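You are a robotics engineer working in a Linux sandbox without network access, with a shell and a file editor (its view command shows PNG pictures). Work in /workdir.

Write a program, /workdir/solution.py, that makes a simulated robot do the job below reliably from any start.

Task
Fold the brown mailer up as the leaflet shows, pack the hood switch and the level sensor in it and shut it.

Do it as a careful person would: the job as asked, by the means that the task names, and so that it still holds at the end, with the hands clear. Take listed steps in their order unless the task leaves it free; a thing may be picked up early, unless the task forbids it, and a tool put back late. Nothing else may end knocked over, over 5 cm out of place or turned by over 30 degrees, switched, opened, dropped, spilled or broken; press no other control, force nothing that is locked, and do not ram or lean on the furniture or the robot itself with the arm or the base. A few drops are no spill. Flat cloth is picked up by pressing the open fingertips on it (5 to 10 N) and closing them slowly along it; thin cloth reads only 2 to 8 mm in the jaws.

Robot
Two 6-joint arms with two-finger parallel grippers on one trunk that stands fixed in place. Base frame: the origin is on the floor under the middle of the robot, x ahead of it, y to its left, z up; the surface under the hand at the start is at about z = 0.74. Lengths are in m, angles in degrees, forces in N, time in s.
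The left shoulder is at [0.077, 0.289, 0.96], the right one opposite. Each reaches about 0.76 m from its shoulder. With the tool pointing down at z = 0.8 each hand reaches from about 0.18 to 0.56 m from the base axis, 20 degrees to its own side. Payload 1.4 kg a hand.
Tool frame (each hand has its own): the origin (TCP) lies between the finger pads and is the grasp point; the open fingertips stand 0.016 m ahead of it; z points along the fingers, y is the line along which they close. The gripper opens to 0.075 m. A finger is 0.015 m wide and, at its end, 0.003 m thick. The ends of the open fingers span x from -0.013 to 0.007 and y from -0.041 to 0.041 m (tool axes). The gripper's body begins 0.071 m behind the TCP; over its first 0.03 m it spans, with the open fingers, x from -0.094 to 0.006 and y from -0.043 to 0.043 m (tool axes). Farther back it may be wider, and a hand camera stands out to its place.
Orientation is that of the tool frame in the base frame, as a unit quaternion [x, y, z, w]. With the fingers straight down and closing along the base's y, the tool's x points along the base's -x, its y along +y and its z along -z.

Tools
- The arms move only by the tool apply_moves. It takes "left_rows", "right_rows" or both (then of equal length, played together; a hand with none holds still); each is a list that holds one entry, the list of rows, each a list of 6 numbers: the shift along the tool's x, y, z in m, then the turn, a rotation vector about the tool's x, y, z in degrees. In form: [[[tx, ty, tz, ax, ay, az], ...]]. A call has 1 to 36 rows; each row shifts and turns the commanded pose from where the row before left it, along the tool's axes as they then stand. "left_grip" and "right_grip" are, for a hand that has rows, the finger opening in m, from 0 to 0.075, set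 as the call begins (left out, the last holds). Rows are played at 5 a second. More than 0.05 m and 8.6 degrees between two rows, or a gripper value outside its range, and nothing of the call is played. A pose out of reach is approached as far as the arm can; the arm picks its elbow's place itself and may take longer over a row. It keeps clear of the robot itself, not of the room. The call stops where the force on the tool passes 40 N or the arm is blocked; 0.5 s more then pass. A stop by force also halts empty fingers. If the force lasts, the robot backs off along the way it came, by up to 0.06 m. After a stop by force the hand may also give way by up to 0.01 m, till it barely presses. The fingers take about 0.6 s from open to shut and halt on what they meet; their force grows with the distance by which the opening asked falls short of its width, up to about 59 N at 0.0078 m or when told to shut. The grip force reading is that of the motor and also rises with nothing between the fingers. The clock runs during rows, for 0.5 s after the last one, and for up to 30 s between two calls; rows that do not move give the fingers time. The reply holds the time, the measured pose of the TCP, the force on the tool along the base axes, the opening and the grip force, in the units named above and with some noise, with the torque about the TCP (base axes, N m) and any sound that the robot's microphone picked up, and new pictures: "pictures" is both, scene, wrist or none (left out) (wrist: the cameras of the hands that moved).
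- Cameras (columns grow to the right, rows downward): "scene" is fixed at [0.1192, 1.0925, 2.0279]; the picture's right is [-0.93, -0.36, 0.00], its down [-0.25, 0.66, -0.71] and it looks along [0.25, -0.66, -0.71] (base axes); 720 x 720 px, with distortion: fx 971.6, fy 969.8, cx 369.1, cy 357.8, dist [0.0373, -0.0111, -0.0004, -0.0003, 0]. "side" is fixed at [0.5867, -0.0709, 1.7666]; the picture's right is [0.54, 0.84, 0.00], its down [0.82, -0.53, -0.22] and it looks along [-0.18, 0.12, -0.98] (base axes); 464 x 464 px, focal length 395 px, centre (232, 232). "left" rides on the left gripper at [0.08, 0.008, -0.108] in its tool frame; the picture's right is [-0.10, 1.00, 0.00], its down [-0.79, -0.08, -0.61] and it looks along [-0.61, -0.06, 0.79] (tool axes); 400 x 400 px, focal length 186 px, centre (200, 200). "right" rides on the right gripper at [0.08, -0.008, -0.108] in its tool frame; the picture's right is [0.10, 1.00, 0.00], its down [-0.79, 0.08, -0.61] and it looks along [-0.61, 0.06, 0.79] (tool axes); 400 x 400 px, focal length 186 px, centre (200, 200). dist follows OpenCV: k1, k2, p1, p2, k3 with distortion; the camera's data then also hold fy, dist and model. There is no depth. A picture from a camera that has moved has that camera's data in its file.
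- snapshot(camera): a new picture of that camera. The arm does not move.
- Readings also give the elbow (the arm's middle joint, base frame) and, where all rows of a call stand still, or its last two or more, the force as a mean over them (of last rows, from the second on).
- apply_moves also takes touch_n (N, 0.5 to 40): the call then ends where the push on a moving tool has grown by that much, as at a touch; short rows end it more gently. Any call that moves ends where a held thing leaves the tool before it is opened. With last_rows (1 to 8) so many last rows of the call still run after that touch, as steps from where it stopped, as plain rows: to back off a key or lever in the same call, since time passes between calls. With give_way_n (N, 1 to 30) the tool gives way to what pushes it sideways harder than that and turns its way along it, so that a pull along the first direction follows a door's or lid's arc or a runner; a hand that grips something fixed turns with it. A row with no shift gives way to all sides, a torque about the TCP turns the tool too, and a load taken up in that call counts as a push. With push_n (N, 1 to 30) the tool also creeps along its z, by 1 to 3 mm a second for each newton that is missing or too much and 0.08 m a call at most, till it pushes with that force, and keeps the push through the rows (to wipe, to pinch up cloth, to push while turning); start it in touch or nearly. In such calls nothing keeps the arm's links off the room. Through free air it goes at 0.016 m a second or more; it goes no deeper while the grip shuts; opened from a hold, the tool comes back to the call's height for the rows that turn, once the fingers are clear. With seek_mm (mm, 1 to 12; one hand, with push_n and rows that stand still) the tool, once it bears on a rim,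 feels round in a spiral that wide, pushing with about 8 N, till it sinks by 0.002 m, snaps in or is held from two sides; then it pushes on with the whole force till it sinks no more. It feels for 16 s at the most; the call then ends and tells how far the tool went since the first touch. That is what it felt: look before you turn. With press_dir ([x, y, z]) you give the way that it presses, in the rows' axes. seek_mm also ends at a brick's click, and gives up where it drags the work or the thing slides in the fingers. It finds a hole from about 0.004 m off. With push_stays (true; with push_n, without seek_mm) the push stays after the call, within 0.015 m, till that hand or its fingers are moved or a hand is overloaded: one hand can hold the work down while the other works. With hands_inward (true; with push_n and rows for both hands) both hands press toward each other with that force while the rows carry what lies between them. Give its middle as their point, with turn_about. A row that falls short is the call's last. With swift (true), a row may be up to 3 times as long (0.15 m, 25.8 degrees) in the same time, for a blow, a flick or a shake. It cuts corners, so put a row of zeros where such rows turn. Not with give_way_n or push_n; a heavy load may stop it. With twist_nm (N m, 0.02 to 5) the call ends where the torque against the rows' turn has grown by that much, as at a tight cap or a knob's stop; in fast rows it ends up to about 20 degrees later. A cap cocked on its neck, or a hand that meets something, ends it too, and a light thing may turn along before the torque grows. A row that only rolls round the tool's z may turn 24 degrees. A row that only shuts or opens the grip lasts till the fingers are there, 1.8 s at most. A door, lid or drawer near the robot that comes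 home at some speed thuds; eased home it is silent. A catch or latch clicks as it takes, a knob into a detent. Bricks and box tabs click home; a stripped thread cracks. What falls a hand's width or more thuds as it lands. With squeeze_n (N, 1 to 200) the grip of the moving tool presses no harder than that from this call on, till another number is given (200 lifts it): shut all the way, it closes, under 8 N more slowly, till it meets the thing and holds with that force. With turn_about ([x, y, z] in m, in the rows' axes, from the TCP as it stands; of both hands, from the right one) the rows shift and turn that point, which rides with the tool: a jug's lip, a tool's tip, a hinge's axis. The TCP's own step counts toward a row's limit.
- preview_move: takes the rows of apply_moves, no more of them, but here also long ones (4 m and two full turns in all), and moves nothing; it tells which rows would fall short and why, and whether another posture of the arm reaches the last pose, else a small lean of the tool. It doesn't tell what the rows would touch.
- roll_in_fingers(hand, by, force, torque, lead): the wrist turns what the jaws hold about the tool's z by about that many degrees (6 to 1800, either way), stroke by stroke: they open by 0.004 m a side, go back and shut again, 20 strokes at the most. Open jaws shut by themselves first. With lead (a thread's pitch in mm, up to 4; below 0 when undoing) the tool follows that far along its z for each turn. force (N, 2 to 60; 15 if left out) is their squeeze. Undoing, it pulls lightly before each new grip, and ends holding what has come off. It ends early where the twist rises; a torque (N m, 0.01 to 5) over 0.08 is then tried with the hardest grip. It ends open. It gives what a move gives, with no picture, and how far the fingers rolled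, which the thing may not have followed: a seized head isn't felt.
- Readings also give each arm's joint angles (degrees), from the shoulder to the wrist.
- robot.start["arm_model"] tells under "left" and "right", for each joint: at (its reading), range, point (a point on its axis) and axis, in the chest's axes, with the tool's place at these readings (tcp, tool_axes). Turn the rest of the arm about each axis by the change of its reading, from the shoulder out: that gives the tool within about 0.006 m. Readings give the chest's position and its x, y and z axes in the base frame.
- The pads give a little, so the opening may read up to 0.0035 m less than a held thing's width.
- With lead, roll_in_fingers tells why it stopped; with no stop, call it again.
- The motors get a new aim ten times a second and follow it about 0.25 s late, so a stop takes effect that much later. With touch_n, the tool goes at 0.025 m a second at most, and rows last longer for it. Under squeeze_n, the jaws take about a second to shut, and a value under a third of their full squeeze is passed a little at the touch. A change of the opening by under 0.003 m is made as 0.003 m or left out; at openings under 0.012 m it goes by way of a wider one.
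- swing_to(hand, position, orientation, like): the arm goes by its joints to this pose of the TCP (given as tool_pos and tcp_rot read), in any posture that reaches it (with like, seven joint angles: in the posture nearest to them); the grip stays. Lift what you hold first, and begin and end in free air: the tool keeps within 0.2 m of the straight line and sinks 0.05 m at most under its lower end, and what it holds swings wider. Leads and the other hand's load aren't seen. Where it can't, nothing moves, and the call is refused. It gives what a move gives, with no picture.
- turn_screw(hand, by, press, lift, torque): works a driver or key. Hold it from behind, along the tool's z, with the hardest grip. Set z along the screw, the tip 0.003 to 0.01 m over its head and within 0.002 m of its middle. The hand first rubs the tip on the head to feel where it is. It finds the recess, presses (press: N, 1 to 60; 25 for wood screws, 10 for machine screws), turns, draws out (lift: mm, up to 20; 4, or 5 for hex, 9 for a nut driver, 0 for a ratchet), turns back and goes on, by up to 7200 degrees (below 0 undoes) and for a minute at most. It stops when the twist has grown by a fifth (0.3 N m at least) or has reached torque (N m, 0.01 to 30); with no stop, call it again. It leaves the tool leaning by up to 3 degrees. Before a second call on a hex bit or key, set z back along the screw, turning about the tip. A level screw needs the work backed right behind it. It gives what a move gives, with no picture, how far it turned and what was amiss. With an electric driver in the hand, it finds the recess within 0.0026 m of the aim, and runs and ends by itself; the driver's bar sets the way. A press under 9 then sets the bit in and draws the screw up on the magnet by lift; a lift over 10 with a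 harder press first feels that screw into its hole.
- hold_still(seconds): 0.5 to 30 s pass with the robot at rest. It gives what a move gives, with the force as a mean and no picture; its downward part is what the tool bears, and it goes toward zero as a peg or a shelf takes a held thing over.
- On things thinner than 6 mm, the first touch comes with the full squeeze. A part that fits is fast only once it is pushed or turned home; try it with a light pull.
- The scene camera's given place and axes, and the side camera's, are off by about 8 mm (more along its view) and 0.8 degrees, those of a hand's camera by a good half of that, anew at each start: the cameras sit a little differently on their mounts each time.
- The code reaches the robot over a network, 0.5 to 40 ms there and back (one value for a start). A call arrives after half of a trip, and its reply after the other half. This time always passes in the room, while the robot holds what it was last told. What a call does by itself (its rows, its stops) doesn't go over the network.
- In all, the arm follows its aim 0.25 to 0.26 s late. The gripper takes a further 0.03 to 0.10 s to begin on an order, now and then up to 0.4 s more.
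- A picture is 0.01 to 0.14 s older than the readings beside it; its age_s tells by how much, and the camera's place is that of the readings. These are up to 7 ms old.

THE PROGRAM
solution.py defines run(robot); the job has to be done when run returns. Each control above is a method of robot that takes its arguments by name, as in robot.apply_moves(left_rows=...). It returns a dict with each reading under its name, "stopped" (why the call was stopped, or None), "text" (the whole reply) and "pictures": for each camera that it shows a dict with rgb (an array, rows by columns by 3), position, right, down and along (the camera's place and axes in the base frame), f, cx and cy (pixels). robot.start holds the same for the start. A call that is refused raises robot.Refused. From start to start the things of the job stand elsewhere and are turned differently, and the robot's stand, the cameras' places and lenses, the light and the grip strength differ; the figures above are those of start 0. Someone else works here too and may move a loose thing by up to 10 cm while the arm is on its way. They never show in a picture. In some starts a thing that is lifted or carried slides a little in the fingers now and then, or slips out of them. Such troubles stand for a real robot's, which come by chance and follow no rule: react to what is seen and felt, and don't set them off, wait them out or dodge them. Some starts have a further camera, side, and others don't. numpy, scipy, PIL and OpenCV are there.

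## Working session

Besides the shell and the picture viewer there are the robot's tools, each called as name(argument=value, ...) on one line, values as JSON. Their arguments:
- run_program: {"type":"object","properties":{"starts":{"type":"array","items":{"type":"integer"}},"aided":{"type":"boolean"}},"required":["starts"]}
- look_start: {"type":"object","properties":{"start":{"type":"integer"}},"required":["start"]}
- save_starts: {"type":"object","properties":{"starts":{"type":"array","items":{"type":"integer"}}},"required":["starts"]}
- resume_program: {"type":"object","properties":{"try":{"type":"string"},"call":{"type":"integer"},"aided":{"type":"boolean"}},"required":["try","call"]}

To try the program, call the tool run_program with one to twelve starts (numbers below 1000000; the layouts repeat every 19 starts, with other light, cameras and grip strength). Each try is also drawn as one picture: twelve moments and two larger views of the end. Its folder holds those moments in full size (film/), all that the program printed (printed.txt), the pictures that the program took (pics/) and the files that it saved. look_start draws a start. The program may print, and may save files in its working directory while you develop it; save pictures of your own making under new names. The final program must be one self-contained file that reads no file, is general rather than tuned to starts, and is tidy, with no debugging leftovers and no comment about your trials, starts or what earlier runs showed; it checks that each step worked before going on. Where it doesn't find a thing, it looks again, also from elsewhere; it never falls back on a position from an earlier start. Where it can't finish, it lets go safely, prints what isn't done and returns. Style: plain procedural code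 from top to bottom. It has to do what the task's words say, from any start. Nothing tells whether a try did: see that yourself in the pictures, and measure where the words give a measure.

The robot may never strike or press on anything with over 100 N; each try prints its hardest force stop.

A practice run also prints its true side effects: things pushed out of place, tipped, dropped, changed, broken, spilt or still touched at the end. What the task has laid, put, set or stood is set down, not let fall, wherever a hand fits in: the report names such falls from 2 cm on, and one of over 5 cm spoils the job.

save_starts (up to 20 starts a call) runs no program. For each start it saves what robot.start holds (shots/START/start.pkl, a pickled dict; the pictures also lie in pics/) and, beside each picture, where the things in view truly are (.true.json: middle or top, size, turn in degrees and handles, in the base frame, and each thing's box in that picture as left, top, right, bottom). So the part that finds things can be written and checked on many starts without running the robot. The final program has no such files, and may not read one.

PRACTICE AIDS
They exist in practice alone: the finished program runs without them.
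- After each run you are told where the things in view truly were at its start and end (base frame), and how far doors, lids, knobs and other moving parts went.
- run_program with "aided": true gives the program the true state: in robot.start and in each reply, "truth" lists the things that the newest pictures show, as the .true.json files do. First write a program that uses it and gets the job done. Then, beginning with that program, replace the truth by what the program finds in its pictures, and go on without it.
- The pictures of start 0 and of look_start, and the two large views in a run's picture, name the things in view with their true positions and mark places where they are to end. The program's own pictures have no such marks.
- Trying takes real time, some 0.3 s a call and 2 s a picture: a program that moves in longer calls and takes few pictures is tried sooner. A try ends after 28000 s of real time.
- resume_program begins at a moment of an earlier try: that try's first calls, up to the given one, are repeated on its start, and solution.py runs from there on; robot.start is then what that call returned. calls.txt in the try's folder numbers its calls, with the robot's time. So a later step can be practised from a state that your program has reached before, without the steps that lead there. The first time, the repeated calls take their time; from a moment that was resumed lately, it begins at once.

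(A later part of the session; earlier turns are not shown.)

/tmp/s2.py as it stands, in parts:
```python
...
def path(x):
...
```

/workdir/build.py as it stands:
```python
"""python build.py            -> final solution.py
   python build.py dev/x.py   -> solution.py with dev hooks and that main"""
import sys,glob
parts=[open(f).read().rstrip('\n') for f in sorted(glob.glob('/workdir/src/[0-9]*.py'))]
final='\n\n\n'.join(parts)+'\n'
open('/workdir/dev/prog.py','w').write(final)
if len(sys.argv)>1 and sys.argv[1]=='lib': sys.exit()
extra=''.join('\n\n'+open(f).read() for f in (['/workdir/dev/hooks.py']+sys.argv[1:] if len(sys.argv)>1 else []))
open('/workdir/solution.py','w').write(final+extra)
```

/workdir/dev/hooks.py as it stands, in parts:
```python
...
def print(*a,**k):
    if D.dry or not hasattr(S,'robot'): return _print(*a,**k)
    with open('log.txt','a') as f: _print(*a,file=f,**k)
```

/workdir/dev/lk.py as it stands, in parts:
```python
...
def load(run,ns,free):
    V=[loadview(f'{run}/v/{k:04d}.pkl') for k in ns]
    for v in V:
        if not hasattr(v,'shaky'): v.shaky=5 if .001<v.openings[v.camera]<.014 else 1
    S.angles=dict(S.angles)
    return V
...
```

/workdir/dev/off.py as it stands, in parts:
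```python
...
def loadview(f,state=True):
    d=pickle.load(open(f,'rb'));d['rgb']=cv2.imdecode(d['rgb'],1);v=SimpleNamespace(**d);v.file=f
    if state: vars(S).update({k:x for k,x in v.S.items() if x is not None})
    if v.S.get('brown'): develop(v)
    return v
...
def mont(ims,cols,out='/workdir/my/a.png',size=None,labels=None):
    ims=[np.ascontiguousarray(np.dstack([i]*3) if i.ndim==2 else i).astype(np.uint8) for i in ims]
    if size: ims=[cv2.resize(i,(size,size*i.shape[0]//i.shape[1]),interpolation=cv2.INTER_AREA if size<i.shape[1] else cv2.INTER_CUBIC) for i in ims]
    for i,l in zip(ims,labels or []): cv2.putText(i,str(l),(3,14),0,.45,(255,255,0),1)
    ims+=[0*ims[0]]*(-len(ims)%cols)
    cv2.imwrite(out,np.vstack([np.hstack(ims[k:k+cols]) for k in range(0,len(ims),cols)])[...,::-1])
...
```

run_program(starts=[36,40,57,60,61,63,64,65], aided=true)

```text
start 36: the program ran to its end; ended at 976 s after 626 calls; force stops 0; side effects: none; picture: runs/104_start36/film.png
truly, at the start (base frame, m): brown mailer middle [0.246, 0.059, 0.741], turned -80.0 degrees; hood switch middle [0.269, 0.34, 0.748], turned -92.0 degrees; brown mailer inside top [0.25, 0.059, 0.743], turned -80.0 degrees; level sensor middle [0.395, -0.221, 0.748], turned -101.0 degrees; brown mailer right back ear middle [0.338, -0.033, 0.741], turned to 0.0 degrees (shut 90.0, open 0.0); brown mailer right wall top middle [0.271, -0.086, 0.741], turned to -0.0 degrees (shut 90.0, open 0.0); brown mailer right inner wall middle [0.277, -0.116, 0.741], turned to -0.0 degrees (shut 90.0, open 0.0); brown mailer right outer wall middle [0.266, -0.056, 0.741], turned to -0.0 degrees (shut 90.0, open 0.0); brown mailer right lid wing middle [0.412, -0.011, 0.741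], turned to 0.0 degrees (shut 90.0, open 0.0); brown mailer right front ear middle [0.19, -0.059, 0.741], turned to -0.0 degrees (shut 90.0, open 0.0); brown mailer back wall middle [0.322, 0.072, 0.741], turned to -0.0 degrees (shut 90.0, open 0.0); brown mailer left back ear middle [0.302, 0.176, 0.741], turned to 0.0 degrees (shut 90.0, open 0.0); brown mailer left lid wing middle [0.379, 0.18, 0.741], turned to 0.0 degrees (shut 90.0, open 0.0); brown mailer lid middle [0.395, 0.085, 0.741], turned to -0.0 degrees (shut 90.0, open 0.0); brown mailer left wall top middle [0.221, 0.203, 0.741], turned to -0.0 degrees (shut 90.0, open 0.0); brown mailer left inner wall middle [0.216, 0.233, 0.741], turned to -0.0 degrees (shut 90.0, open 0.0)
truly, at the end (base frame, m): brown mailer middle [0.468, 0.06, 0.741], turned -76.0 degrees; hood switch middle [0.448, 0.086, 0.751], turned -162.0 degrees; brown mailer inside top [0.472, 0.061, 0.743], turned -76.0 degrees; level sensor middle [0.461, 0.017, 0.751], turned -20.0 degrees; brown mailer right wall top middle [0.488, -0.023, 0.796], turned to 91.6 degrees (shut 90.0, open 0.0); brown mailer right lid wing middle [0.486, -0.015, 0.81], turned to 90.3 degrees (shut 90.0, open 0.0); brown mailer right front ear middle [0.462, -0.03, 0.767], turned to 89.4 degrees (shut 90.0, open 0.0); brown mailer right outer wall middle [0.489, -0.026, 0.769], turned to 89.5 degrees (shut 90.0, open 0.0); brown mailer right inner wall middle [0.488, -0.019, 0.77], turned to 87.6 degrees (shut 90.0, open 0.0); brown mailer right back ear middle [0.516, -0.016, 0.768], turned to 89.6 degrees (shut 90.0, open 0.0); brown mailer left lid wing middle [0.449, 0.134, 0.81], turned to 90.2 degrees (shut 90.0, open 0.0); brown mailer tuck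 flap middle [0.423, 0.048, 0.843], turned to 65.6 degrees (shut 90.0, open 0.0); brown mailer lid middle [0.479, 0.062, 0.826], turned to 52.6 degrees (shut 90.0, open 0.0); brown mailer left wall top middle [0.447, 0.142, 0.797], turned to 87.6 degrees (shut 90.0, open 0.0); brown mailer front wall middle [0.421, 0.048, 0.769], turned to 90.6 degrees (shut 90.0, open 0.0); brown mailer left outer wall middle [0.446, 0.145, 0.769], turned to 89.5 degrees (shut 90.0, open 0.0)
truly, parts that move: brown mailer right back ear turns from 90 (shut) to 0 (open) degrees: 0 at the start, -25.6 to 172 on the way, 89.6 at the end; brown mailer right wall top turns from 90 (shut) to 0 (open) degrees: -0 at the start, -0 to 98.5 on the way, 91.6 at the end; brown mailer right inner wall turns from 90 (shut) to 0 (open) degrees: -0 at the start, -0 to 108.2 on the way, 87.6 at the end; brown mailer right outer wall turns from 90 (shut) to 0 (open) degrees: -0 at the start, -0 to 90.5 on the way, 89.5 at the end; brown mailer right lid wing turns from 90 (shut) to 0 (open) degrees: 0 at the start, -3.2 to 164.1 on the way, 90.3 at the end; brown mailer right front ear turns from 90 (shut) to 0 (open) degrees: -0 at the start, -28.3 to 150.9 on the way, 89.4 at the end; brown mailer back wall turns from 90 (shut) to 0 (open) degrees: -0 at the start, -0 to 145.5 on the way, 89.6 at the end; brown mailer left back ear turns from 90 (shut) to 0 (open) degrees: 0 at the start, -24.2 to 172 on the way, 89.4 at the end
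#102 STOP stopped in row 10 (left hand): the arm was blocked; the commanded pose is now the measured one
trying again, since stopped in row 10 (left hand): the arm was blocked; the commanded pose is now the measured one
#128 STOP stopped in row 11 (left hand): the arm was blocked; the commanded pose is now the measured one
trying again, since stopped in row 11 (left hand): the arm was blocked; the commanded pose is now the measured one
#153 STOP stopped in row 11 (left hand): the arm was blocked; the commanded pose is now the measured one
trying again, since stopped in row 11 (left hand): the arm was blocked; the commanded pose is now the measured one
trying again, since the mailer does not look as it should
trying again, since the hinge "lid" stands at only 53 degrees
trying again, since the right hand did not get hold of the side wall
trying again, since the right hand did not get hold of the side wall
trying again, since the right hand did not get hold of the side wall
Not done: shutting the mailer, since the right hand did not get hold of the side wall.

start 40: the program ran to its end; ended at 779 s after 482 calls; force stops 0; side effects: none; picture: runs/104_start40/film.png
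truly, at the start (base frame, m): brown mailer middle [0.433, -0.058, 0.741], turned -134.0 degrees; hood switch middle [0.63, 0.282, 0.748], turned -123.0 degrees; brown mailer inside top [0.436, -0.061, 0.743], turned -134.0 degrees; level sensor middle [0.444, -0.333, 0.748], turned -134.0 degrees; brown mailer right wall top middle [0.331, -0.164, 0.741], turned to -0.0 degrees (shut 90.0, open 0.0); brown mailer right outer wall middle [0.353, -0.142, 0.741], turned to -0.0 degrees (shut 90.0, open 0.0); brown mailer right inner wall middle [0.31, -0.185, 0.741], turned to -0.0 degrees (shut 90.0, open 0.0); brown mailer right back ear middle [0.413, -0.187, 0.741], turned to 0.0 degrees (shut 90.0, open 0.0); brown mailer right front ear middle [0.306, -0.082, 0.741], turned to -0.0 degrees (shut 90.0, open 0.0); brown mailer right lid wing middle [0.475, -0.233, 0.741], turned to 0.0 degrees (shut 90.0, open 0.0); brown mailer back wall middle [0.488, -0.112, 0.741], turned to -0.0 degrees (shut 90.0, open 0.0); brown mailer front wall middle [0.379, -0.005, 0.741], turned to 0.0 degrees (shut 90.0, open 0.0); brown mailer lid middle [0.542, -0.164, 0.741], turned to -0.0 degrees (shut 90.0, open 0.0); brown mailer left front ear middle [0.453, 0.07, 0.741], turned to -0.0 degrees (shut 90.0, open 0.0); brown mailer tuck flap middle [0.593, -0.213, 0.741], turned to -0.0 degrees (shut 90.0, open 0.0); brown mailer left back ear middle [0.561, -0.034, 0.741], turned to 0.0 degrees (shut 90.0, open 0.0)
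truly, at the end (base frame, m): brown mailer middle [0.404, 0.024, 0.741], turned -108.0 degrees; hood switch middle [0.418, 0.075, 0.751], turned -9.0 degrees; brown mailer inside top [0.408, 0.023, 0.743], turned -108.0 degrees; level sensor middle [0.409, 0.028, 0.751], turned 129.0 degrees; brown mailer right wall top middle [0.377, -0.057, 0.797], turned to 85.6 degrees (shut 90.0, open 0.0); brown mailer left wall top middle [0.431, 0.105, 0.796], turned to 91.5 degrees (shut 90.0, open 0.0); brown mailer right outer wall middle [0.376, -0.06, 0.769], turned to 89.5 degrees (shut 90.0, open 0.0); brown mailer right lid wing middle [0.381, -0.05, 0.774], turned to 89.6 degrees (shut 90.0, open 0.0); brown mailer right front ear middle [0.351, -0.048, 0.768], turned to 89.4 degrees (shut 90.0, open 0.0); brown mailer right inner wall middle [0.379, -0.053, 0.77], turned to 93.7 degrees (shut 90.0, open 0.0); brown mailer left outer wall middle [0.432, 0.108, 0.769], turned to 89.5 degrees (shut 90.0, open 0.0); brown mailer left front ear middle [0.404, 0.114, 0.768], turned to 89.4 degrees (shut 90.0, open 0.0); brown mailer left lid wing middle [0.429, 0.097, 0.774], turned to 89.0 degrees (shut 90.0, open 0.0); brown mailer left inner wall middle [0.43, 0.101, 0.77], turned to 87.8 degrees (shut 90.0, open 0.0); brown mailer left back ear middle [0.457, 0.096, 0.767], turned to 89.4 degrees (shut 90.0, open 0.0); brown mailer lid middle [0.404, 0.024, 0.794], turned to 91.4 degrees (shut 90.0, open 0.0)
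truly, parts that move: brown mailer right wall top turns from 90 (shut) to 0 (open) degrees: -0 at the start, -0 to 98.5 on the way, 85.6 at the end; brown mailer right outer wall turns from 90 (shut) to 0 (open) degrees: -0 at the start, -0 to 90.4 on the way, 89.5 at the end; brown mailer right inner wall turns from 90 (shut) to 0 (open) degrees: -0 at the start, -0 to 109.5 on the way, 93.7 at the end; brown mailer right back ear turns from 90 (shut) to 0 (open) degrees: 0 at the start, -30.2 to 170.8 on the way, 89.4 at the end; brown mailer right front ear turns from 90 (shut) to 0 (open) degrees: -0 at the start, -28.3 to 155.8 on the way, 89.4 at the end; brown mailer right lid wing turns from 90 (shut) to 0 (open) degrees: 0 at the start, -14.1 to 165.4 on the way, 89.6 at the end; brown mailer back wall turns from 90 (shut) to 0 (open) degrees: -0 at the start, -0 to 147.6 on the way, 91.3 at the end; brown mailer front wall turns from 90 (shut) to 0 (open) degrees: 0 at the start, 0 to 92.9 on the way, 89.1 at the end
The mailer is folded, packed and shut.

start 57: the program ran to its end; ended at 865 s after 557 calls; force stops 0; side effects: none; picture: runs/104_start57/film.png
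truly, at the start (base frame, m): brown mailer middle [0.441, -0.029, 0.741], turned -88.0 degrees; hood switch middle [0.491, 0.303, 0.748], turned -63.0 degrees; brown mailer inside top [0.445, -0.029, 0.743], turned -88.0 degrees; level sensor middle [0.547, -0.329, 0.748], turned -83.0 degrees; brown mailer right front ear middle [0.37, -0.138, 0.741], turned to -0.0 degrees (shut 90.0, open 0.0); brown mailer front wall middle [0.365, -0.032, 0.741], turned to 0.0 degrees (shut 90.0, open 0.0); brown mailer right outer wall middle [0.445, -0.145, 0.741], turned to -0.0 degrees (shut 90.0, open 0.0); brown mailer right wall top middle [0.446, -0.176, 0.741], turned to -0.0 degrees (shut 90.0, open 0.0); brown mailer right inner wall middle [0.447, -0.206, 0.741], turned to -0.0 degrees (shut 90.0, open 0.0); brown mailer left front ear middle [0.363, 0.074, 0.741], turned to -0.0 degrees (shut 90.0, open 0.0); brown mailer right back ear middle [0.52, -0.133, 0.741], turned to 0.0 degrees (shut 90.0, open 0.0); brown mailer back wall middle [0.518, -0.027, 0.741], turned to -0.0 degrees (shut 90.0, open 0.0); brown mailer left outer wall middle [0.438, 0.087, 0.741], turned to -0.0 degrees (shut 90.0, open 0.0); brown mailer left wall top middle [0.437, 0.117, 0.741], turned to -0.0 degrees (shut 90.0, open 0.0); brown mailer left back ear middle [0.513, 0.079, 0.741], turned to 0.0 degrees (shut 90.0, open 0.0); brown mailer right lid wing middle [0.596, -0.121, 0.741], turned to 0.0 degrees (shut 90.0, open 0.0)
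truly, at the end (base frame, m): brown mailer middle [0.424, 0.032, 0.741], turned -107.0 degrees; hood switch middle [0.455, 0.074, 0.751], turned -16.0 degrees; brown mailer inside top [0.428, 0.031, 0.743], turned -107.0 degrees; level sensor middle [0.432, 0.004, 0.751], turned -55.0 degrees; brown mailer right wall top middle [0.4, -0.05, 0.797], turned to 86.7 degrees (shut 90.0, open 0.0); brown mailer left wall top middle [0.449, 0.114, 0.796], turned to 91.1 degrees (shut 90.0, open 0.0); brown mailer right outer wall middle [0.399, -0.053, 0.769], turned to 89.5 degrees (shut 90.0, open 0.0); brown mailer right lid wing middle [0.403, -0.042, 0.774], turned to 90.7 degrees (shut 90.0, open 0.0); brown mailer right inner wall middle [0.401, -0.046, 0.77], turned to 92.6 degrees (shut 90.0, open 0.0); brown mailer right front ear middle [0.373, -0.042, 0.768], turned to 89.4 degrees (shut 90.0, open 0.0); brown mailer left outer wall middle [0.45, 0.117, 0.769], turned to 89.5 degrees (shut 90.0, open 0.0); brown mailer right back ear middle [0.426, -0.057, 0.767], turned to 89.4 degrees (shut 90.0, open 0.0); brown mailer left lid wing middle [0.448, 0.106, 0.774], turned to 88.9 degrees (shut 90.0, open 0.0); brown mailer left front ear middle [0.422, 0.122, 0.768], turned to 89.4 degrees (shut 90.0, open 0.0); brown mailer left inner wall middle [0.448, 0.11, 0.77], turned to 88.2 degrees (shut 90.0, open 0.0); brown mailer left back ear middle [0.475, 0.106, 0.767], turned to 89.4 degrees (shut 90.0, open 0.0)
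truly, parts that move: brown mailer right front ear turns from 90 (shut) to 0 (open) degrees: -0 at the start, -28 to 168.3 on the way, 89.4 at the end; brown mailer front wall turns from 90 (shut) to 0 (open) degrees: 0 at the start, 0 to 93 on the way, 89.2 at the end; brown mailer right outer wall turns from 90 (shut) to 0 (open) degrees: -0 at the start, -0 to 90.6 on the way, 89.5 at the end; brown mailer right wall top turns from 90 (shut) to 0 (open) degrees: -0 at the start, -0 to 97.6 on the way, 86.7 at the end; brown mailer right inner wall turns from 90 (shut) to 0 (open) degrees: -0 at the start, -0 to 109.7 on the way, 92.6 at the end; brown mailer left front ear turns from 90 (shut) to 0 (open) degrees: -0 at the start, -29.4 to 150.9 on the way, 89.4 at the end; brown mailer right back ear turns from 90 (shut) to 0 (open) degrees: 0 at the start, -27 to 170.3 on the way, 89.4 at the end; brown mailer back wall turns from 90 (shut) to 0 (open) degrees: -0 at the start, -0 to 146.6 on the way, 91.3 at the end
trying again, since the mailer does not look as it should
trying again, since the hinge "left wing" stands at only 77 degrees
The mailer is folded, packed and shut.

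start 60: the program ran to its end; ended at 840 s after 524 calls; force stops 0; side effects: none; picture: runs/104_start60/film.png
truly, at the start (base frame, m): brown mailer middle [0.43, 0.027, 0.741], turned -111.0 degrees; hood switch middle [0.494, 0.356, 0.748], turned -81.0 degrees; brown mailer inside top [0.434, 0.026, 0.743], turned -111.0 degrees; level sensor middle [0.462, -0.303, 0.748], turned -89.0 degrees; brown mailer right front ear middle [0.322, -0.044, 0.741], turned to -0.0 degrees (shut 90.0, open 0.0); brown mailer right inner wall middle [0.366, -0.137, 0.741], turned to -0.0 degrees (shut 90.0, open 0.0); brown mailer right wall top middle [0.377, -0.11, 0.741], turned to -0.0 degrees (shut 90.0, open 0.0); brown mailer right outer wall middle [0.388, -0.081, 0.741], turned to -0.0 degrees (shut 90.0, open 0.0); brown mailer right back ear middle [0.462, -0.099, 0.741], turned to 0.0 degrees (shut 90.0, open 0.0); brown mailer front wall middle [0.36, 0.055, 0.741], turned to 0.0 degrees (shut 90.0, open 0.0); brown mailer back wall middle [0.502, -0.001, 0.741], turned to -0.0 degrees (shut 90.0, open 0.0); brown mailer right lid wing middle [0.536, -0.118, 0.741], turned to 0.0 degrees (shut 90.0, open 0.0); brown mailer lid middle [0.571, -0.028, 0.741], turned to -0.0 degrees (shut 90.0, open 0.0); brown mailer left front ear middle [0.399, 0.153, 0.741], turned to -0.0 degrees (shut 90.0, open 0.0); brown mailer left outer wall middle [0.473, 0.135, 0.741], turned to -0.0 degrees (shut 90.0, open 0.0); brown mailer left back ear middle [0.539, 0.099, 0.741], turned to 0.0 degrees (shut 90.0, open 0.0)
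truly, at the end (base frame, m): brown mailer middle [0.435, -0.029, 0.741], turned -72.0 degrees; hood switch middle [0.411, -0.001, 0.751], turned -157.0 degrees; brown mailer inside top [0.439, -0.028, 0.743], turned -72.0 degrees; level sensor middle [0.436, -0.051, 0.751], turned -12.0 degrees; brown mailer left wall top middle [0.409, 0.052, 0.797], turned to 86.0 degrees (shut 90.0, open 0.0); brown mailer right wall top middle [0.462, -0.11, 0.797], turned to 90.2 degrees (shut 90.0, open 0.0); brown mailer left outer wall middle [0.408, 0.055, 0.769], turned to 89.5 degrees (shut 90.0, open 0.0); brown mailer right front ear middle [0.435, -0.119, 0.768], turned to 89.4 degrees (shut 90.0, open 0.0); brown mailer left lid wing middle [0.413, 0.044, 0.774], turned to 90.7 degrees (shut 90.0, open 0.0); brown mailer left front ear middle [0.382, 0.043, 0.768], turned to 89.4 degrees (shut 90.0, open 0.0); brown mailer left inner wall middle [0.41, 0.048, 0.77], turned to 93.3 degrees (shut 90.0, open 0.0); brown mailer right outer wall middle [0.463, -0.114, 0.769], turned to 89.5 degrees (shut 90.0, open 0.0); brown mailer right lid wing middle [0.46, -0.103, 0.774], turned to 88.9 degrees (shut 90.0, open 0.0); brown mailer right inner wall middle [0.461, -0.107, 0.77], turned to 89.0 degrees (shut 90.0, open 0.0); brown mailer left back ear middle [0.435, 0.06, 0.767], turned to 89.4 degrees (shut 90.0, open 0.0); brown mailer lid middle [0.436, -0.029, 0.794], turned to 91.5 degrees (shut 90.0, open 0.0)
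truly, parts that move: brown mailer right front ear turns from 90 (shut) to 0 (open) degrees: -0 at the start, -29.8 to 154.3 on the way, 89.4 at the end; brown mailer right inner wall turns from 90 (shut) to 0 (open) degrees: -0 at the start, -0.1 to 111.4 on the way, 89 at the end; brown mailer right wall top turns from 90 (shut) to 0 (open) degrees: -0 at the start, -0 to 98.9 on the way, 90.2 at the end; brown mailer right outer wall turns from 90 (shut) to 0 (open) degrees: -0 at the start, -0 to 90.5 on the way, 89.5 at the end; brown mailer right back ear turns from 90 (shut) to 0 (open) degrees: 0 at the start, -25.1 to 172 on the way, 89.4 at the end; brown mailer front wall turns from 90 (shut) to 0 (open) degrees: 0 at the start, 0 to 92.9 on the way, 89.1 at the end; brown mailer back wall turns from 90 (shut) to 0 (open) degrees: -0 at the start, -0 to 146.3 on the way, 91.3 at the end; brown mailer right lid wing turns from 90 (shut) to 0 (open) degrees: 0 at the start, -11.1 to 165.3 on the way, 88.9 at the end
trying again, since the hinge "back" stands at only 39 degrees
trying again, since the hinge "right wing" stands at only 84 degrees
trying again, since the hinge "right wing" stands at only 83 degrees
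The mailer is folded, packed and shut.

start 61: the program ran to its end; ended at 741 s after 461 calls; force stops 0; side effects: none; picture: runs/104_start61/film.png
truly, at the start (base frame, m): brown mailer middle [0.389, -0.049, 0.741], turned -107.0 degrees; hood switch middle [0.437, 0.308, 0.748], turned -85.0 degrees; brown mailer inside top [0.393, -0.05, 0.743], turned -107.0 degrees; level sensor middle [0.439, -0.324, 0.748], turned -68.0 degrees; brown mailer right wall top middle [0.347, -0.19, 0.741], turned to -0.0 degrees (shut 90.0, open 0.0); brown mailer right outer wall middle [0.356, -0.16, 0.741], turned to -0.0 degrees (shut 90.0, open 0.0); brown mailer right inner wall middle [0.339, -0.219, 0.741], turned to -0.0 degrees (shut 90.0, open 0.0); brown mailer left front ear middle [0.348, 0.074, 0.741], turned to -0.0 degrees (shut 90.0, open 0.0); brown mailer right back ear middle [0.431, -0.172, 0.741], turned to 0.0 degrees (shut 90.0, open 0.0); brown mailer right front ear middle [0.287, -0.129, 0.741], turned to -0.0 degrees (shut 90.0, open 0.0); brown mailer left wall top middle [0.431, 0.091, 0.741], turned to -0.0 degrees (shut 90.0, open 0.0); brown mailer left outer wall middle [0.423, 0.062, 0.741], turned to -0.0 degrees (shut 90.0, open 0.0); brown mailer left inner wall middle [0.44, 0.12, 0.741], turned to -0.0 degrees (shut 90.0, open 0.0); brown mailer front wall middle [0.316, -0.027, 0.741], turned to 0.0 degrees (shut 90.0, open 0.0); brown mailer right lid wing middle [0.507, -0.185, 0.741], turned to 0.0 degrees (shut 90.0, open 0.0); brown mailer back wall middle [0.463, -0.071, 0.741], turned to -0.0 degrees (shut 90.0, open 0.0)
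truly, at the end (base frame, m): brown mailer middle [0.431, 0.026, 0.741], turned -107.0 degrees; brown mailer inside top [0.435, 0.025, 0.743], turned -107.0 degrees; level sensor middle [0.407, 0.003, 0.758], turned -47.0 degrees; brown mailer right wall top middle [0.406, -0.056, 0.797], turned to 86.8 degrees (shut 90.0, open 0.0); brown mailer left wall top middle [0.456, 0.107, 0.797], turned to 84.9 degrees (shut 90.0, open 0.0); brown mailer right lid wing middle [0.408, -0.048, 0.777], turned to 88.8 degrees (shut 90.0, open 0.0); brown mailer right outer wall middle [0.405, -0.059, 0.769], turned to 89.5 degrees (shut 90.0, open 0.0); brown mailer right front ear middle [0.379, -0.047, 0.768], turned to 89.4 degrees (shut 90.0, open 0.0); brown mailer right inner wall middle [0.407, -0.052, 0.77], turned to 92.4 degrees (shut 90.0, open 0.0); brown mailer left lid wing middle [0.453, 0.1, 0.777], turned to 88.8 degrees (shut 90.0, open 0.0); brown mailer left outer wall middle [0.457, 0.111, 0.769], turned to 89.5 degrees (shut 90.0, open 0.0); brown mailer left front ear middle [0.429, 0.116, 0.768], turned to 89.4 degrees (shut 90.0, open 0.0); brown mailer left inner wall middle [0.455, 0.104, 0.77], turned to 94.4 degrees (shut 90.0, open 0.0); brown mailer left back ear middle [0.482, 0.099, 0.767], turned to 89.4 degrees (shut 90.0, open 0.0); brown mailer lid middle [0.431, 0.026, 0.797], turned to 88.2 degrees (shut 90.0, open 0.0); brown mailer tuck flap middle [0.386, 0.039, 0.773], turned to 91.3 degrees (shut 90.0, open 0.0)
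truly, parts that move: brown mailer right wall top turns from 90 (shut) to 0 (open) degrees: -0 at the start, -0 to 98.4 on the way, 86.8 at the end; brown mailer right outer wall turns from 90 (shut) to 0 (open) degrees: -0 at the start, -0.1 to 90.5 on the way, 89.5 at the end; brown mailer right inner wall turns from 90 (shut) to 0 (open) degrees: -0 at the start, -0 to 110.8 on the way, 92.4 at the end; brown mailer left front ear turns from 90 (shut) to 0 (open) degrees: -0 at the start, -29.4 to 158.3 on the way, 89.4 at the end; brown mailer right back ear turns from 90 (shut) to 0 (open) degrees: 0 at the start, -24.6 to 171.8 on the way, 89.4 at the end; brown mailer right front ear turns from 90 (shut) to 0 (open) degrees: -0 at the start, -26.8 to 161.4 on the way, 89.4 at the end; brown mailer left wall top turns from 90 (shut) to 0 (open) degrees: -0 at the start, -0 to 99.1 on the way, 84.9 at the end; brown mailer left outer wall turns from 90 (shut) to 0 (open) degrees: -0 at the start, -0 to 90.5 on the way, 89.5 at the end
The mailer is folded, packed and shut.

start 63: the program ran to its end; ended at 839 s after 504 calls; force stops 0; side effects: none; picture: runs/104_start63/film.png
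truly, at the start (base frame, m): brown mailer middle [0.443, 0.048, 0.741], turned -52.0 degrees; hood switch middle [0.443, 0.412, 0.748], turned -104.0 degrees; brown mailer inside top [0.446, 0.05, 0.743], turned -52.0 degrees; level sensor middle [0.597, -0.2, 0.748], turned -77.0 degrees; brown mailer left wall top middle [0.352, 0.163, 0.741], turned to -0.0 degrees (shut 90.0, open 0.0); brown mailer left inner wall middle [0.334, 0.187, 0.741], turned to -0.0 degrees (shut 90.0, open 0.0); brown mailer left outer wall middle [0.372, 0.139, 0.741], turned to -0.0 degrees (shut 90.0, open 0.0); brown mailer left back ear middle [0.437, 0.178, 0.741], turned to 0.0 degrees (shut 90.0, open 0.0); brown mailer left front ear middle [0.319, 0.085, 0.741], turned to -0.0 degrees (shut 90.0, open 0.0); brown mailer left lid wing middle [0.503, 0.218, 0.741], turned to 0.0 degrees (shut 90.0, open 0.0); brown mailer back wall middle [0.504, 0.095, 0.741], turned to -0.0 degrees (shut 90.0, open 0.0); brown mailer front wall middle [0.383, 0.001, 0.741], turned to 0.0 degrees (shut 90.0, open 0.0); brown mailer lid middle [0.562, 0.141, 0.741], turned to -0.0 degrees (shut 90.0, open 0.0); brown mailer tuck flap middle [0.618, 0.186, 0.741], turned to -0.0 degrees (shut 90.0, open 0.0); brown mailer right back ear middle [0.568, 0.011, 0.741], turned to 0.0 degrees (shut 90.0, open 0.0); brown mailer right outer wall middle [0.515, -0.043, 0.741], turned to -0.0 degrees (shut 90.0, open 0.0)
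truly, at the end (base frame, m): brown mailer middle [0.405, -0.047, 0.741], turned -91.0 degrees; hood switch middle [0.385, 0.474, 0.748], turned -153.0 degrees; brown mailer inside top [0.409, -0.048, 0.743], turned -91.0 degrees; level sensor middle [0.5, -0.466, 0.748], turned -42.0 degrees; brown mailer right lid wing middle [0.461, -0.146, 0.844], turned to -0.7 degrees (shut 90.0, open 0.0); brown mailer right back ear middle [0.433, -0.13, 0.769], turned to 97.5 degrees (shut 90.0, open 0.0); brown mailer right wall top middle [0.401, -0.194, 0.742], turned to 0.8 degrees (shut 90.0, open 0.0); brown mailer right inner wall middle [0.4, -0.224, 0.743], turned to 0.6 degrees (shut 90.0, open 0.0); brown mailer right outer wall middle [0.402, -0.163, 0.742], turned to 0.7 degrees (shut 90.0, open 0.0); brown mailer right front ear middle [0.373, -0.133, 0.769], turned to 85.3 degrees (shut 90.0, open 0.0); brown mailer lid middle [0.463, -0.049, 0.844], turned to -0.9 degrees (shut 90.0, open 0.0); brown mailer back wall middle [0.456, -0.049, 0.769], turned to 85.4 degrees (shut 90.0, open 0.0); brown mailer tuck flap middle [0.47, -0.049, 0.914], turned to -1.3 degrees (shut 90.0, open 0.0); brown mailer front wall middle [0.354, -0.046, 0.769], turned to 86.4 degrees (shut 90.0, open 0.0); brown mailer left lid wing middle [0.466, 0.048, 0.844], turned to -1.5 degrees (shut 90.0, open 0.0); brown mailer left inner wall middle [0.408, 0.084, 0.782], turned to 21.5 degrees (shut 90.0, open 0.0)
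truly, parts that move: brown mailer left wall top turns from 90 (shut) to 0 (open) degrees: -0 at the start, -0 to 145.9 on the way, 82.5 at the end; brown mailer left inner wall turns from 90 (shut) to 0 (open) degrees: -0 at the start, -0.1 to 44.5 on the way, 21.5 at the end; brown mailer left outer wall turns from 90 (shut) to 0 (open) degrees: -0 at the start, -0.3 to 66.1 on the way, 3.2 at the end; brown mailer left back ear turns from 90 (shut) to 0 (open) degrees: 0 at the start, -25.8 to 171.8 on the way, 58.8 at the end; brown mailer left front ear turns from 90 (shut) to 0 (open) degrees: -0 at the start, -25.6 to 169.4 on the way, 81.2 at the end; brown mailer left lid wing turns from 90 (shut) to 0 (open) degrees: 0 at the start, -1.5 to 0.5 on the way, -1.5 at the end; brown mailer back wall turns from 90 (shut) to 0 (open) degrees: -0 at the start, -0 to 146.2 on the way, 85.4 at the end; brown mailer front wall turns from 90 (shut) to 0 (open) degrees: 0 at the start, 0 to 92.9 on the way, 86.4 at the end
trying again, since the left side wall does not roll over
trying again, since the hinge "left outer" stands at only 8 degrees
trying again, since the hinge "left outer" stands at only 8 degrees
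trying again, since the hinge "left outer" stands at only 1 degrees
Not done: folding the mailer, packing the hood switch, packing the level sensor, shutting the mailer, since the hinge "left outer" stands at only 2 degrees.

start 64: the program ran to its end; ended at 922 s after 582 calls; force stops 0; side effects: none; picture: runs/104_start64/film.png
truly, at the start (base frame, m): brown mailer middle [0.466, 0.094, 0.741], turned -124.0 degrees; hood switch middle [0.555, 0.365, 0.748], turned -69.0 degrees; brown mailer inside top [0.47, 0.092, 0.743], turned -124.0 degrees; level sensor middle [0.519, -0.227, 0.748], turned -107.0 degrees; brown mailer front wall middle [0.403, 0.137, 0.741], turned to 0.0 degrees (shut 90.0, open 0.0); brown mailer right front ear middle [0.345, 0.049, 0.741], turned to -0.0 degrees (shut 90.0, open 0.0); brown mailer left front ear middle [0.464, 0.224, 0.741], turned to -0.0 degrees (shut 90.0, open 0.0); brown mailer right outer wall middle [0.401, -0.002, 0.741], turned to -0.0 degrees (shut 90.0, open 0.0); brown mailer right wall top middle [0.384, -0.027, 0.741], turned to -0.0 degrees (shut 90.0, open 0.0); brown mailer right inner wall middle [0.367, -0.052, 0.741], turned to -0.0 degrees (shut 90.0, open 0.0); brown mailer left outer wall middle [0.531, 0.19, 0.741], turned to -0.0 degrees (shut 90.0, open 0.0); brown mailer back wall middle [0.53, 0.051, 0.741], turned to -0.0 degrees (shut 90.0, open 0.0); brown mailer right back ear middle [0.469, -0.036, 0.741], turned to 0.0 degrees (shut 90.0, open 0.0); brown mailer left wall top middle [0.549, 0.216, 0.741], turned to -0.0 degrees (shut 90.0, open 0.0); brown mailer left inner wall middle [0.566, 0.241, 0.741], turned to -0.0 degrees (shut 90.0, open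 0.0); brown mailer left back ear middle [0.588, 0.14, 0.741], turned to 0.0 degrees (shut 90.0, open 0.0)
truly, at the end (base frame, m): brown mailer middle [0.478, 0.078, 0.741], turned -79.0 degrees; hood switch middle [0.474, 0.107, 0.751], turned 15.0 degrees; brown mailer inside top [0.482, 0.079, 0.743], turned -79.0 degrees; level sensor middle [0.489, 0.04, 0.751], turned -141.0 degrees; brown mailer right wall top middle [0.494, -0.005, 0.796], turned to 90.6 degrees (shut 90.0, open 0.0); brown mailer right lid wing middle [0.492, 0.002, 0.81], turned to 89.3 degrees (shut 90.0, open 0.0); brown mailer right front ear middle [0.467, -0.011, 0.767], turned to 89.4 degrees (shut 90.0, open 0.0); brown mailer right outer wall middle [0.495, -0.009, 0.769], turned to 89.5 degrees (shut 90.0, open 0.0); brown mailer right inner wall middle [0.493, -0.002, 0.77], turned to 88.6 degrees (shut 90.0, open 0.0); brown mailer right back ear middle [0.522, 0.0, 0.768], turned to 89.6 degrees (shut 90.0, open 0.0); brown mailer tuck flap middle [0.432, 0.069, 0.843], turned to 65.2 degrees (shut 90.0, open 0.0); brown mailer left lid wing middle [0.463, 0.154, 0.81], turned to 89.3 degrees (shut 90.0, open 0.0); brown mailer lid middle [0.489, 0.081, 0.826], turned to 52.6 degrees (shut 90.0, open 0.0); brown mailer left wall top middle [0.462, 0.162, 0.797], turned to 89.4 degrees (shut 90.0, open 0.0); brown mailer front wall middle [0.43, 0.069, 0.769], turned to 90.6 degrees (shut 90.0, open 0.0); brown mailer back wall middle [0.526, 0.088, 0.769], turned to 89.6 degrees (shut 90.0, open 0.0)
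truly, parts that move: brown mailer front wall turns from 90 (shut) to 0 (open) degrees: 0 at the start, -0.1 to 92.9 on the way, 90.6 at the end; brown mailer right front ear turns from 90 (shut) to 0 (open) degrees: -0 at the start, -29.2 to 148.8 on the way, 89.4 at the end; brown mailer left front ear turns from 90 (shut) to 0 (open) degrees: -0 at the start, -27.7 to 146.6 on the way, 89.4 at the end; brown mailer right outer wall turns from 90 (shut) to 0 (open) degrees: -0 at the start, -0 to 90.4 on the way, 89.5 at the end; brown mailer right wall top turns from 90 (shut) to 0 (open) degrees: -0 at the start, -0 to 98.8 on the way, 90.6 at the end; brown mailer right inner wall turns from 90 (shut) to 0 (open) degrees: -0 at the start, -0 to 104.6 on the way, 88.6 at the end; brown mailer left outer wall turns from 90 (shut) to 0 (open) degrees: -0 at the start, -0 to 90.5 on the way, 89.5 at the end; brown mailer back wall turns from 90 (shut) to 0 (open) degrees: -0 at the start, -0 to 146.9 on the way, 89.6 at the end
trying again, since the hinge "tuck" stands at only 44 degrees
trying again, since the hinge "lid" stands at only 53 degrees
trying again, since the right hand did not get hold of the side wall
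trying again, since the right hand did not get hold of the side wall
trying again, since the right hand did not get hold of the side wall
Not done: shutting the mailer, since the right hand did not get hold of the side wall.

start 65: the program ran to its end; ended at 854 s after 536 calls; force stops 0; side effects: none; picture: runs/104_start65/film.png
truly, at the start (base frame, m): brown mailer middle [0.309, -0.019, 0.741], turned -100.0 degrees; hood switch middle [0.293, 0.318, 0.748], turned -94.0 degrees; brown mailer inside top [0.313, -0.02, 0.743], turned -100.0 degrees; level sensor middle [0.37, -0.275, 0.748], turned -117.0 degrees; brown mailer left outer wall middle [0.328, 0.095, 0.741], turned to -0.0 degrees (shut 90.0, open 0.0); brown mailer left wall top middle [0.333, 0.125, 0.741], turned to -0.0 degrees (shut 90.0, open 0.0); brown mailer right back ear middle [0.365, -0.137, 0.741], turned to 0.0 degrees (shut 90.0, open 0.0); brown mailer left inner wall middle [0.338, 0.155, 0.741], turned to -0.0 degrees (shut 90.0, open 0.0); brown mailer left front ear middle [0.253, 0.098, 0.741], turned to -0.0 degrees (shut 90.0, open 0.0); brown mailer right wall top middle [0.284, -0.164, 0.741], turned to -0.0 degrees (shut 90.0, open 0.0); brown mailer right inner wall middle [0.279, -0.194, 0.741], turned to -0.0 degrees (shut 90.0, open 0.0); brown mailer right outer wall middle [0.29, -0.134, 0.741], turned to -0.0 degrees (shut 90.0, open 0.0); brown mailer left back ear middle [0.401, 0.073, 0.741], turned to 0.0 degrees (shut 90.0, open 0.0); brown mailer right lid wing middle [0.442, -0.14, 0.741], turned to 0.0 degrees (shut 90.0, open 0.0); brown mailer front wall middle [0.234, -0.007, 0.741], turned to 0.0 degrees (shut 90.0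, open 0.0); brown mailer right front ear middle [0.217, -0.112, 0.741], turned to -0.0 degrees (shut 90.0, open 0.0)
truly, at the end (base frame, m): brown mailer middle [0.424, -0.072, 0.741], turned -106.0 degrees; hood switch middle [0.443, -0.036, 0.751], turned -17.0 degrees; brown mailer inside top [0.428, -0.073, 0.743], turned -106.0 degrees; level sensor middle [0.407, -0.1, 0.751], turned -49.0 degrees; brown mailer left wall top middle [0.448, 0.01, 0.796], turned to 91.9 degrees (shut 90.0, open 0.0); brown mailer left lid wing middle [0.446, 0.001, 0.812], turned to 92.5 degrees (shut 90.0, open 0.0); brown mailer left front ear middle [0.421, 0.018, 0.767], turned to 89.4 degrees (shut 90.0, open 0.0); brown mailer left outer wall middle [0.449, 0.013, 0.769], turned to 89.5 degrees (shut 90.0, open 0.0); brown mailer left inner wall middle [0.447, 0.006, 0.77], turned to 87.3 degrees (shut 90.0, open 0.0); brown mailer left back ear middle [0.475, 0.002, 0.768], turned to 89.7 degrees (shut 90.0, open 0.0); mailer leaflet middle [0.671, 0.135, 0.873], turned -95.0 degrees; brown mailer right lid wing middle [0.403, -0.145, 0.812], turned to 91.8 degrees (shut 90.0, open 0.0); brown mailer tuck flap middle [0.382, -0.06, 0.844], turned to 72.0 degrees (shut 90.0, open 0.0); brown mailer lid middle [0.437, -0.075, 0.827], turned to 51.0 degrees (shut 90.0, open 0.0); brown mailer right wall top middle [0.401, -0.154, 0.796], turned to 91.0 degrees (shut 90.0, open 0.0); brown mailer front wall middle [0.377, -0.058, 0.769], turned to 90.6 degrees (shut 90.0, open 0.0)
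truly, parts that move: brown mailer left outer wall turns from 90 (shut) to 0 (open) degrees: -0 at the start, -0 to 90.4 on the way, 89.5 at the end; brown mailer left wall top turns from 90 (shut) to 0 (open) degrees: -0 at the start, -0 to 98.7 on the way, 91.9 at the end; brown mailer right back ear turns from 90 (shut) to 0 (open) degrees: 0 at the start, -30.3 to 172 on the way, 89.4 at the end; brown mailer left inner wall turns from 90 (shut) to 0 (open) degrees: -0 at the start, -0.1 to 109.2 on the way, 87.3 at the end; brown mailer left front ear turns from 90 (shut) to 0 (open) degrees: -0 at the start, -29 to 149.5 on the way, 89.4 at the end; brown mailer right wall top turns from 90 (shut) to 0 (open) degrees: -0 at the start, -0 to 98.5 on the way, 91 at the end; brown mailer right inner wall turns from 90 (shut) to 0 (open) degrees: -0 at the start, -0 to 109.5 on the way, 88.3 at the end; brown mailer right outer wall turns from 90 (shut) to 0 (open) degrees: -0 at the start, -0 to 90.5 on the way, 89.5 at the end
trying again, since the hinge "lid" stands at only 53 degrees
trying again, since the left hand did not get hold of the side wall
trying again, since the left hand did not get hold of the side wall
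trying again, since the left hand did not get hold of the side wall
Not done: shutting the mailer, since the left hand did not get hold of the side wall.
```

```bash
cd /workdir; sed -n '/-- earsr\|-- earsl/,$p' runs/104_start63/log.txt | head -24 | cut -c1-140; echo; grep -B3 -A1 "STOP" runs/104_start36/log.txt | head -7 | cut -c1-140; for s in 36 57; do grep -B7 "does not look" runs/104_start$s/log.txt | cut -c1-120; done; echo; grep -B3 -A2 '"back" stands' runs/104_start60/log.txt | cut -c1-120; grep -h "s lw \|s rw \|s tuck \|s lid " runs/104*/log.txt | awk '{for(i=1;i<=NF;i++) if(index($i,$3"=")==1) printf "%s ",$i}'
```

```text
-- earsr 124
#129 214s  0.74 [418 56 2] e[-1 1 0.1] B=88/87 lid=-0/3
#139 238s rfe 0.80 [418 57 2] e[-1 1 -0.2] F=78/79 rfe=86/81
#149 262s rbe 0.81 [418 57 3] e[-1 1 -0.0] rbe=98/92
-- earsl 149
#155 268s  0.82 [418 57 3] e[-1 1 0.0] rfe=86/81 rbe=98/92
#163 279s  0.81 [416 -40 1] e[-1 1 -0.1] lw=-0/-4 rfe=86/81 rbe=98/94
#173 303s lfe 0.85 [415 -41 1] e[-1 1 -0.1] lfe=95/93 rfe=86/81 rw=-0/-5
#183 327s lbe 0.84 [415 -41 1] e[-0 1 0.0] lbe=97/88 rfe=86/81
-- sidel 183
#187 330s  0.83 [415 -41 1] e[-1 1 0.1] lbe=97/89 rfe=86/81
#195 347s F 0.85 [416 -41 0] e[-2 0 -0.1] F=86/88 lbe=97/88 rfe=86/81 rbe=98/103
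#202 359s B 0.73 [419 -47 -0] e[-4 -2 0.2] B=91/85 lid=-3/3 lo=7/4 lt=4/3 li=4/1 rfe=86/81 rbe=98/103
#205 361s B 0.74 [418 -47 -0] e[-4 -3 -0.1] B=93/87 lid=-1/5 li=4/-0 rfe=86/80 rbe=98/104
trying again, since the left side wall does not roll over
#223 387s lo,lt,li,lo,lt,li 0.81 [420 -69 -9] e[-0 0 0.0] lbe=97/91 lo=35/37 lt=45/-24 li=15/85
#226 395s  0.82 [420 -69 -9] e[-1 1 0.0] tuck=-1/-5 lbe=97/92 lt=45/-25 li=15/83 rfe=85/80
#234 405s  0.87 [421 -40 0] e[-2 2 0.0] B=88/86 lid=-0/5 lt=45/-25 li=15/82 rfe=85/81
#241 417s B 0.72 [415 -41 0] e[-3 -3 0.1] B=90/85 lid=-3/2 lbe=97/92 lo=34/30 lt=45/-1 li=15/78 rfe=85/81
#244 420s B 0.74 [412 -43 1] e[-4 -2 0.0] B=93/89 lbe=97/92 lo=34/30 lt=45/-5 li=15/74 rfe=85/81
#286 493s lo 0.78 [408 -48 0] e[0 1 0.2] lbe=93/92 lo=10/8 lt=83/89 li=22/90 rfe=85/81
trying again, since the hinge "left outer" stands at only 8 degrees
#300 509s lo,lt,li,lo,lt,li 0.83 [408 -48 1] e[-0 1 -0.1] lt=83/19 li=22/90
#303 516s  0.85 [408 -48 1] e[-1 1 -0.1] lt=83/18 li=22/89 rfe=85/81

-- frontr 90
#93 155s  0.80 [253 79 19] e[0 -0 -0.0] B=85/84
#101 165s  0.88 [355 108 10] e[-0 1 0.1] B=87/87
#102 STOP stopped in row 10 (left hand): the arm was blocked; the commanded pose is now the measured one
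trying again, since stopped in row 10 (left hand): the arm was blocked; the commanded pose is now the measured one
#116 182s B,F,rfe,B,F,rfe 0.94 [360 113 15] e[0 -0 -0.1]
#119 190s  0.91 [360 113 15] e[0 -0 -0.0]
labels 716 -0.009
-- tuckr 372
#375 632s  0.82 [402 66 4] e[-1 1 -0.0] tuck=-1/-11 lw=-3/-7 rw=-1/-6
#383 642s  0.77 [409 -1 -3] e[-2 -0 0.6] tuck=-1/-7
#393 654s tuck 0.87 [403 -8 -4] e[-1 -0 0.3] tuck=26/27
#406 673s tuck 0.42 [376 -23 -3] e[10 0 -0.3] base=11/1 tuck=60/28
#411 682s tuck 0.40 [376 -22 -3] e[10 1 -0.3] base=11/1 tuck=60/31
trying again, since the mailer does not look as it should
#354 586s tuck 0.52 [394 21 10] e[6 -4 -0.3] base=6/1 lid=-1/-10 tuck=60/60
#359 594s tuck 0.56 [394 20 10] e[6 -5 -0.5] base=6/1 lid=-1/-11 tuck=60/69
-- wingl 359
#364 604s  0.57 [406 70 14] e[5 -13 0.8] base=6/1 lid=-1/-9 tuck=60/68 lw=-7/-1
#374 616s lw 0.59 [405 71 13] e[4 -13 0.8] base=6/1 lid=-1/-8 tuck=60/67 lw=25/126
#387 635s lw 0.43 [409 68 13] e[11 -8 -1.7] base=14/3 lid=12/-4 tuck=60/64 lw=-4/3
#392 643s lw 0.43 [408 68 13] e[11 -8 -1.1] base=14/3 lid=12/-4 tuck=60/70 lw=-4/1
trying again, since the mailer does not look as it should

#72 108s rbe 0.94 [341 79 -8] e[-1 2 0.2] rbe=16/23
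#84 131s B 0.95 [337 78 -6] e[-0 2 0.0] B=22/21
#97 162s B,rw 0.88 [329 90 1] e[-1 2 0.1] rbe=14/2
trying again, since the hinge "back" stands at only 39 degrees
#111 178s B,rbe,B,rbe 0.93 [329 90 1] e[0 1 0.1]
#123 210s B,rw 0.83 [324 88 7] e[-0 3 0.1] lbe=-11/-12 rbe=-2/-2
tuck=26/27 tuck=60/28 tuck=60/31 rw=24/25 rw=90/88 lw=25/25 lw=91/91 lid=53/53 tuck=26/24 tuck=62/58 lw=24/22 lw=89/87 rw=25/25 rw=90/90 lid=91/87 tuck=25/21 tuck=60/60 tuck=60/69 lw=25/126 lw=-4/3 lw=-4/1 lw=23/25 lw=76/77 lw=89/87 rw=25/25 rw=91/90 lid=92/96 tuck=25/22 tuck=63/62 rw=24/21 rw=84/84 lw=25/26 lw=91/88 lid=92/92 tuck=25/24 tuck=63/62 lw=25/26 lw=85/86 rw=24/24 rw=89/88 lid=88/85 tuck=25/28 tuck=61/37 tuck=61/44 rw=24/23 rw=89/88 lw=25/25 lw=90/89 lid=53/53 tuck=25/27 tuck=63/61 lw=24/22 lw=93/91 rw=25/26 rw=92/90 lid=52/53 
```

```bash
cd /workdir && python - <<'E'
import pickle,numpy as np
for s in (36,57,61,40,64):
  M=pickle.load(open(f'/workdir/runs/104_start{s}/moves.pkl','rb'));i=[k for k,m in enumerate(M) if 'sweep' in m['who']][0]
  print(s,*['#%d e%s L%s'%(m['n'],(m['e']*1000).round().astype(int).tolist(),m['load'][:3].round().astype(int).tolist()) for m in M[i+2:i+8]])
E
cat > /tmp/t.py <<'E'
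import sys;sys.path.insert(0,'/workdir/dev')
from off import *
fs=[('36','0100'),('36','0403'),('36','0405'),('36','0406')]
mont([loadview(f'/workdir/runs/104_start{s}/v/{n}.pkl').rgb for s,n in fs],4,size=300)
E
python /tmp/t.py; ls runs/104_start36/film
```

```text
36 #396 e[9, 0, -1] L[-1, 0, -1] #397 e[11, 0, 3] L[-2, 0, -2] #398 e[10, 0, 6] L[-2, 0, -2] #399 e[-4, 5, -7] L[-2, 0, -3] #400 e[-10, 2, -8] L[-1, -2, -1] #401 e[-1, 0, -6] L[0, 0, 0]
57 #344 e[9, 2, 1] L[-1, 0, -1] #345 e[10, 2, 5] L[-2, 0, -3] #346 e[9, 2, 7] L[-2, -1, -4] #347 e[0, -3, -4] L[-1, -1, -4] #348 e[-10, -3, -6] L[-1, 0, -3] #349 e[-1, -2, -1] L[0, 0, 0]
61 #346 e[8, 3, 2] L[-1, 0, -1] #347 e[8, 3, 6] L[-2, -1, -3] #348 e[7, 3, 7] L[-1, -1, -4] #349 e[3, -1, -1] L[-1, -2, -5] #350 e[-7, -4, -7] L[0, -1, -4] #351 e[1, -1, -2] L[0, 0, 0]
40 #366 e[7, 1, 4] L[-1, 0, -1] #367 e[7, 1, 7] L[-2, 0, -3] #368 e[5, 0, 3] L[-1, -1, -4] #369 e[6, 0, 2] L[-1, -1, -4] #370 e[-12, -3, -13] L[0, -1, -4] #371 e[-18, -70, -31] L[0, 0, 0]
64 #352 e[6, -3, -2] L[-1, 0, -1] #353 e[7, -4, 1] L[-2, 0, -2] #354 e[6, -4, 3] L[-1, 1, -3] #355 e[5, -3, 5] L[-1, 1, -3] #356 e[-12, 9, -13] L[0, 2, -4] #357 e[-1, 2, -3] L[0, 0, 0]
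00_0s.png
01_36s.png
02_77s.png
03_103s.png
04_156s.png
05_226s.png
06_326s.png
07_462s.png
08_635s.png
09_745s.png
10_872s.png
11_976s.png
```

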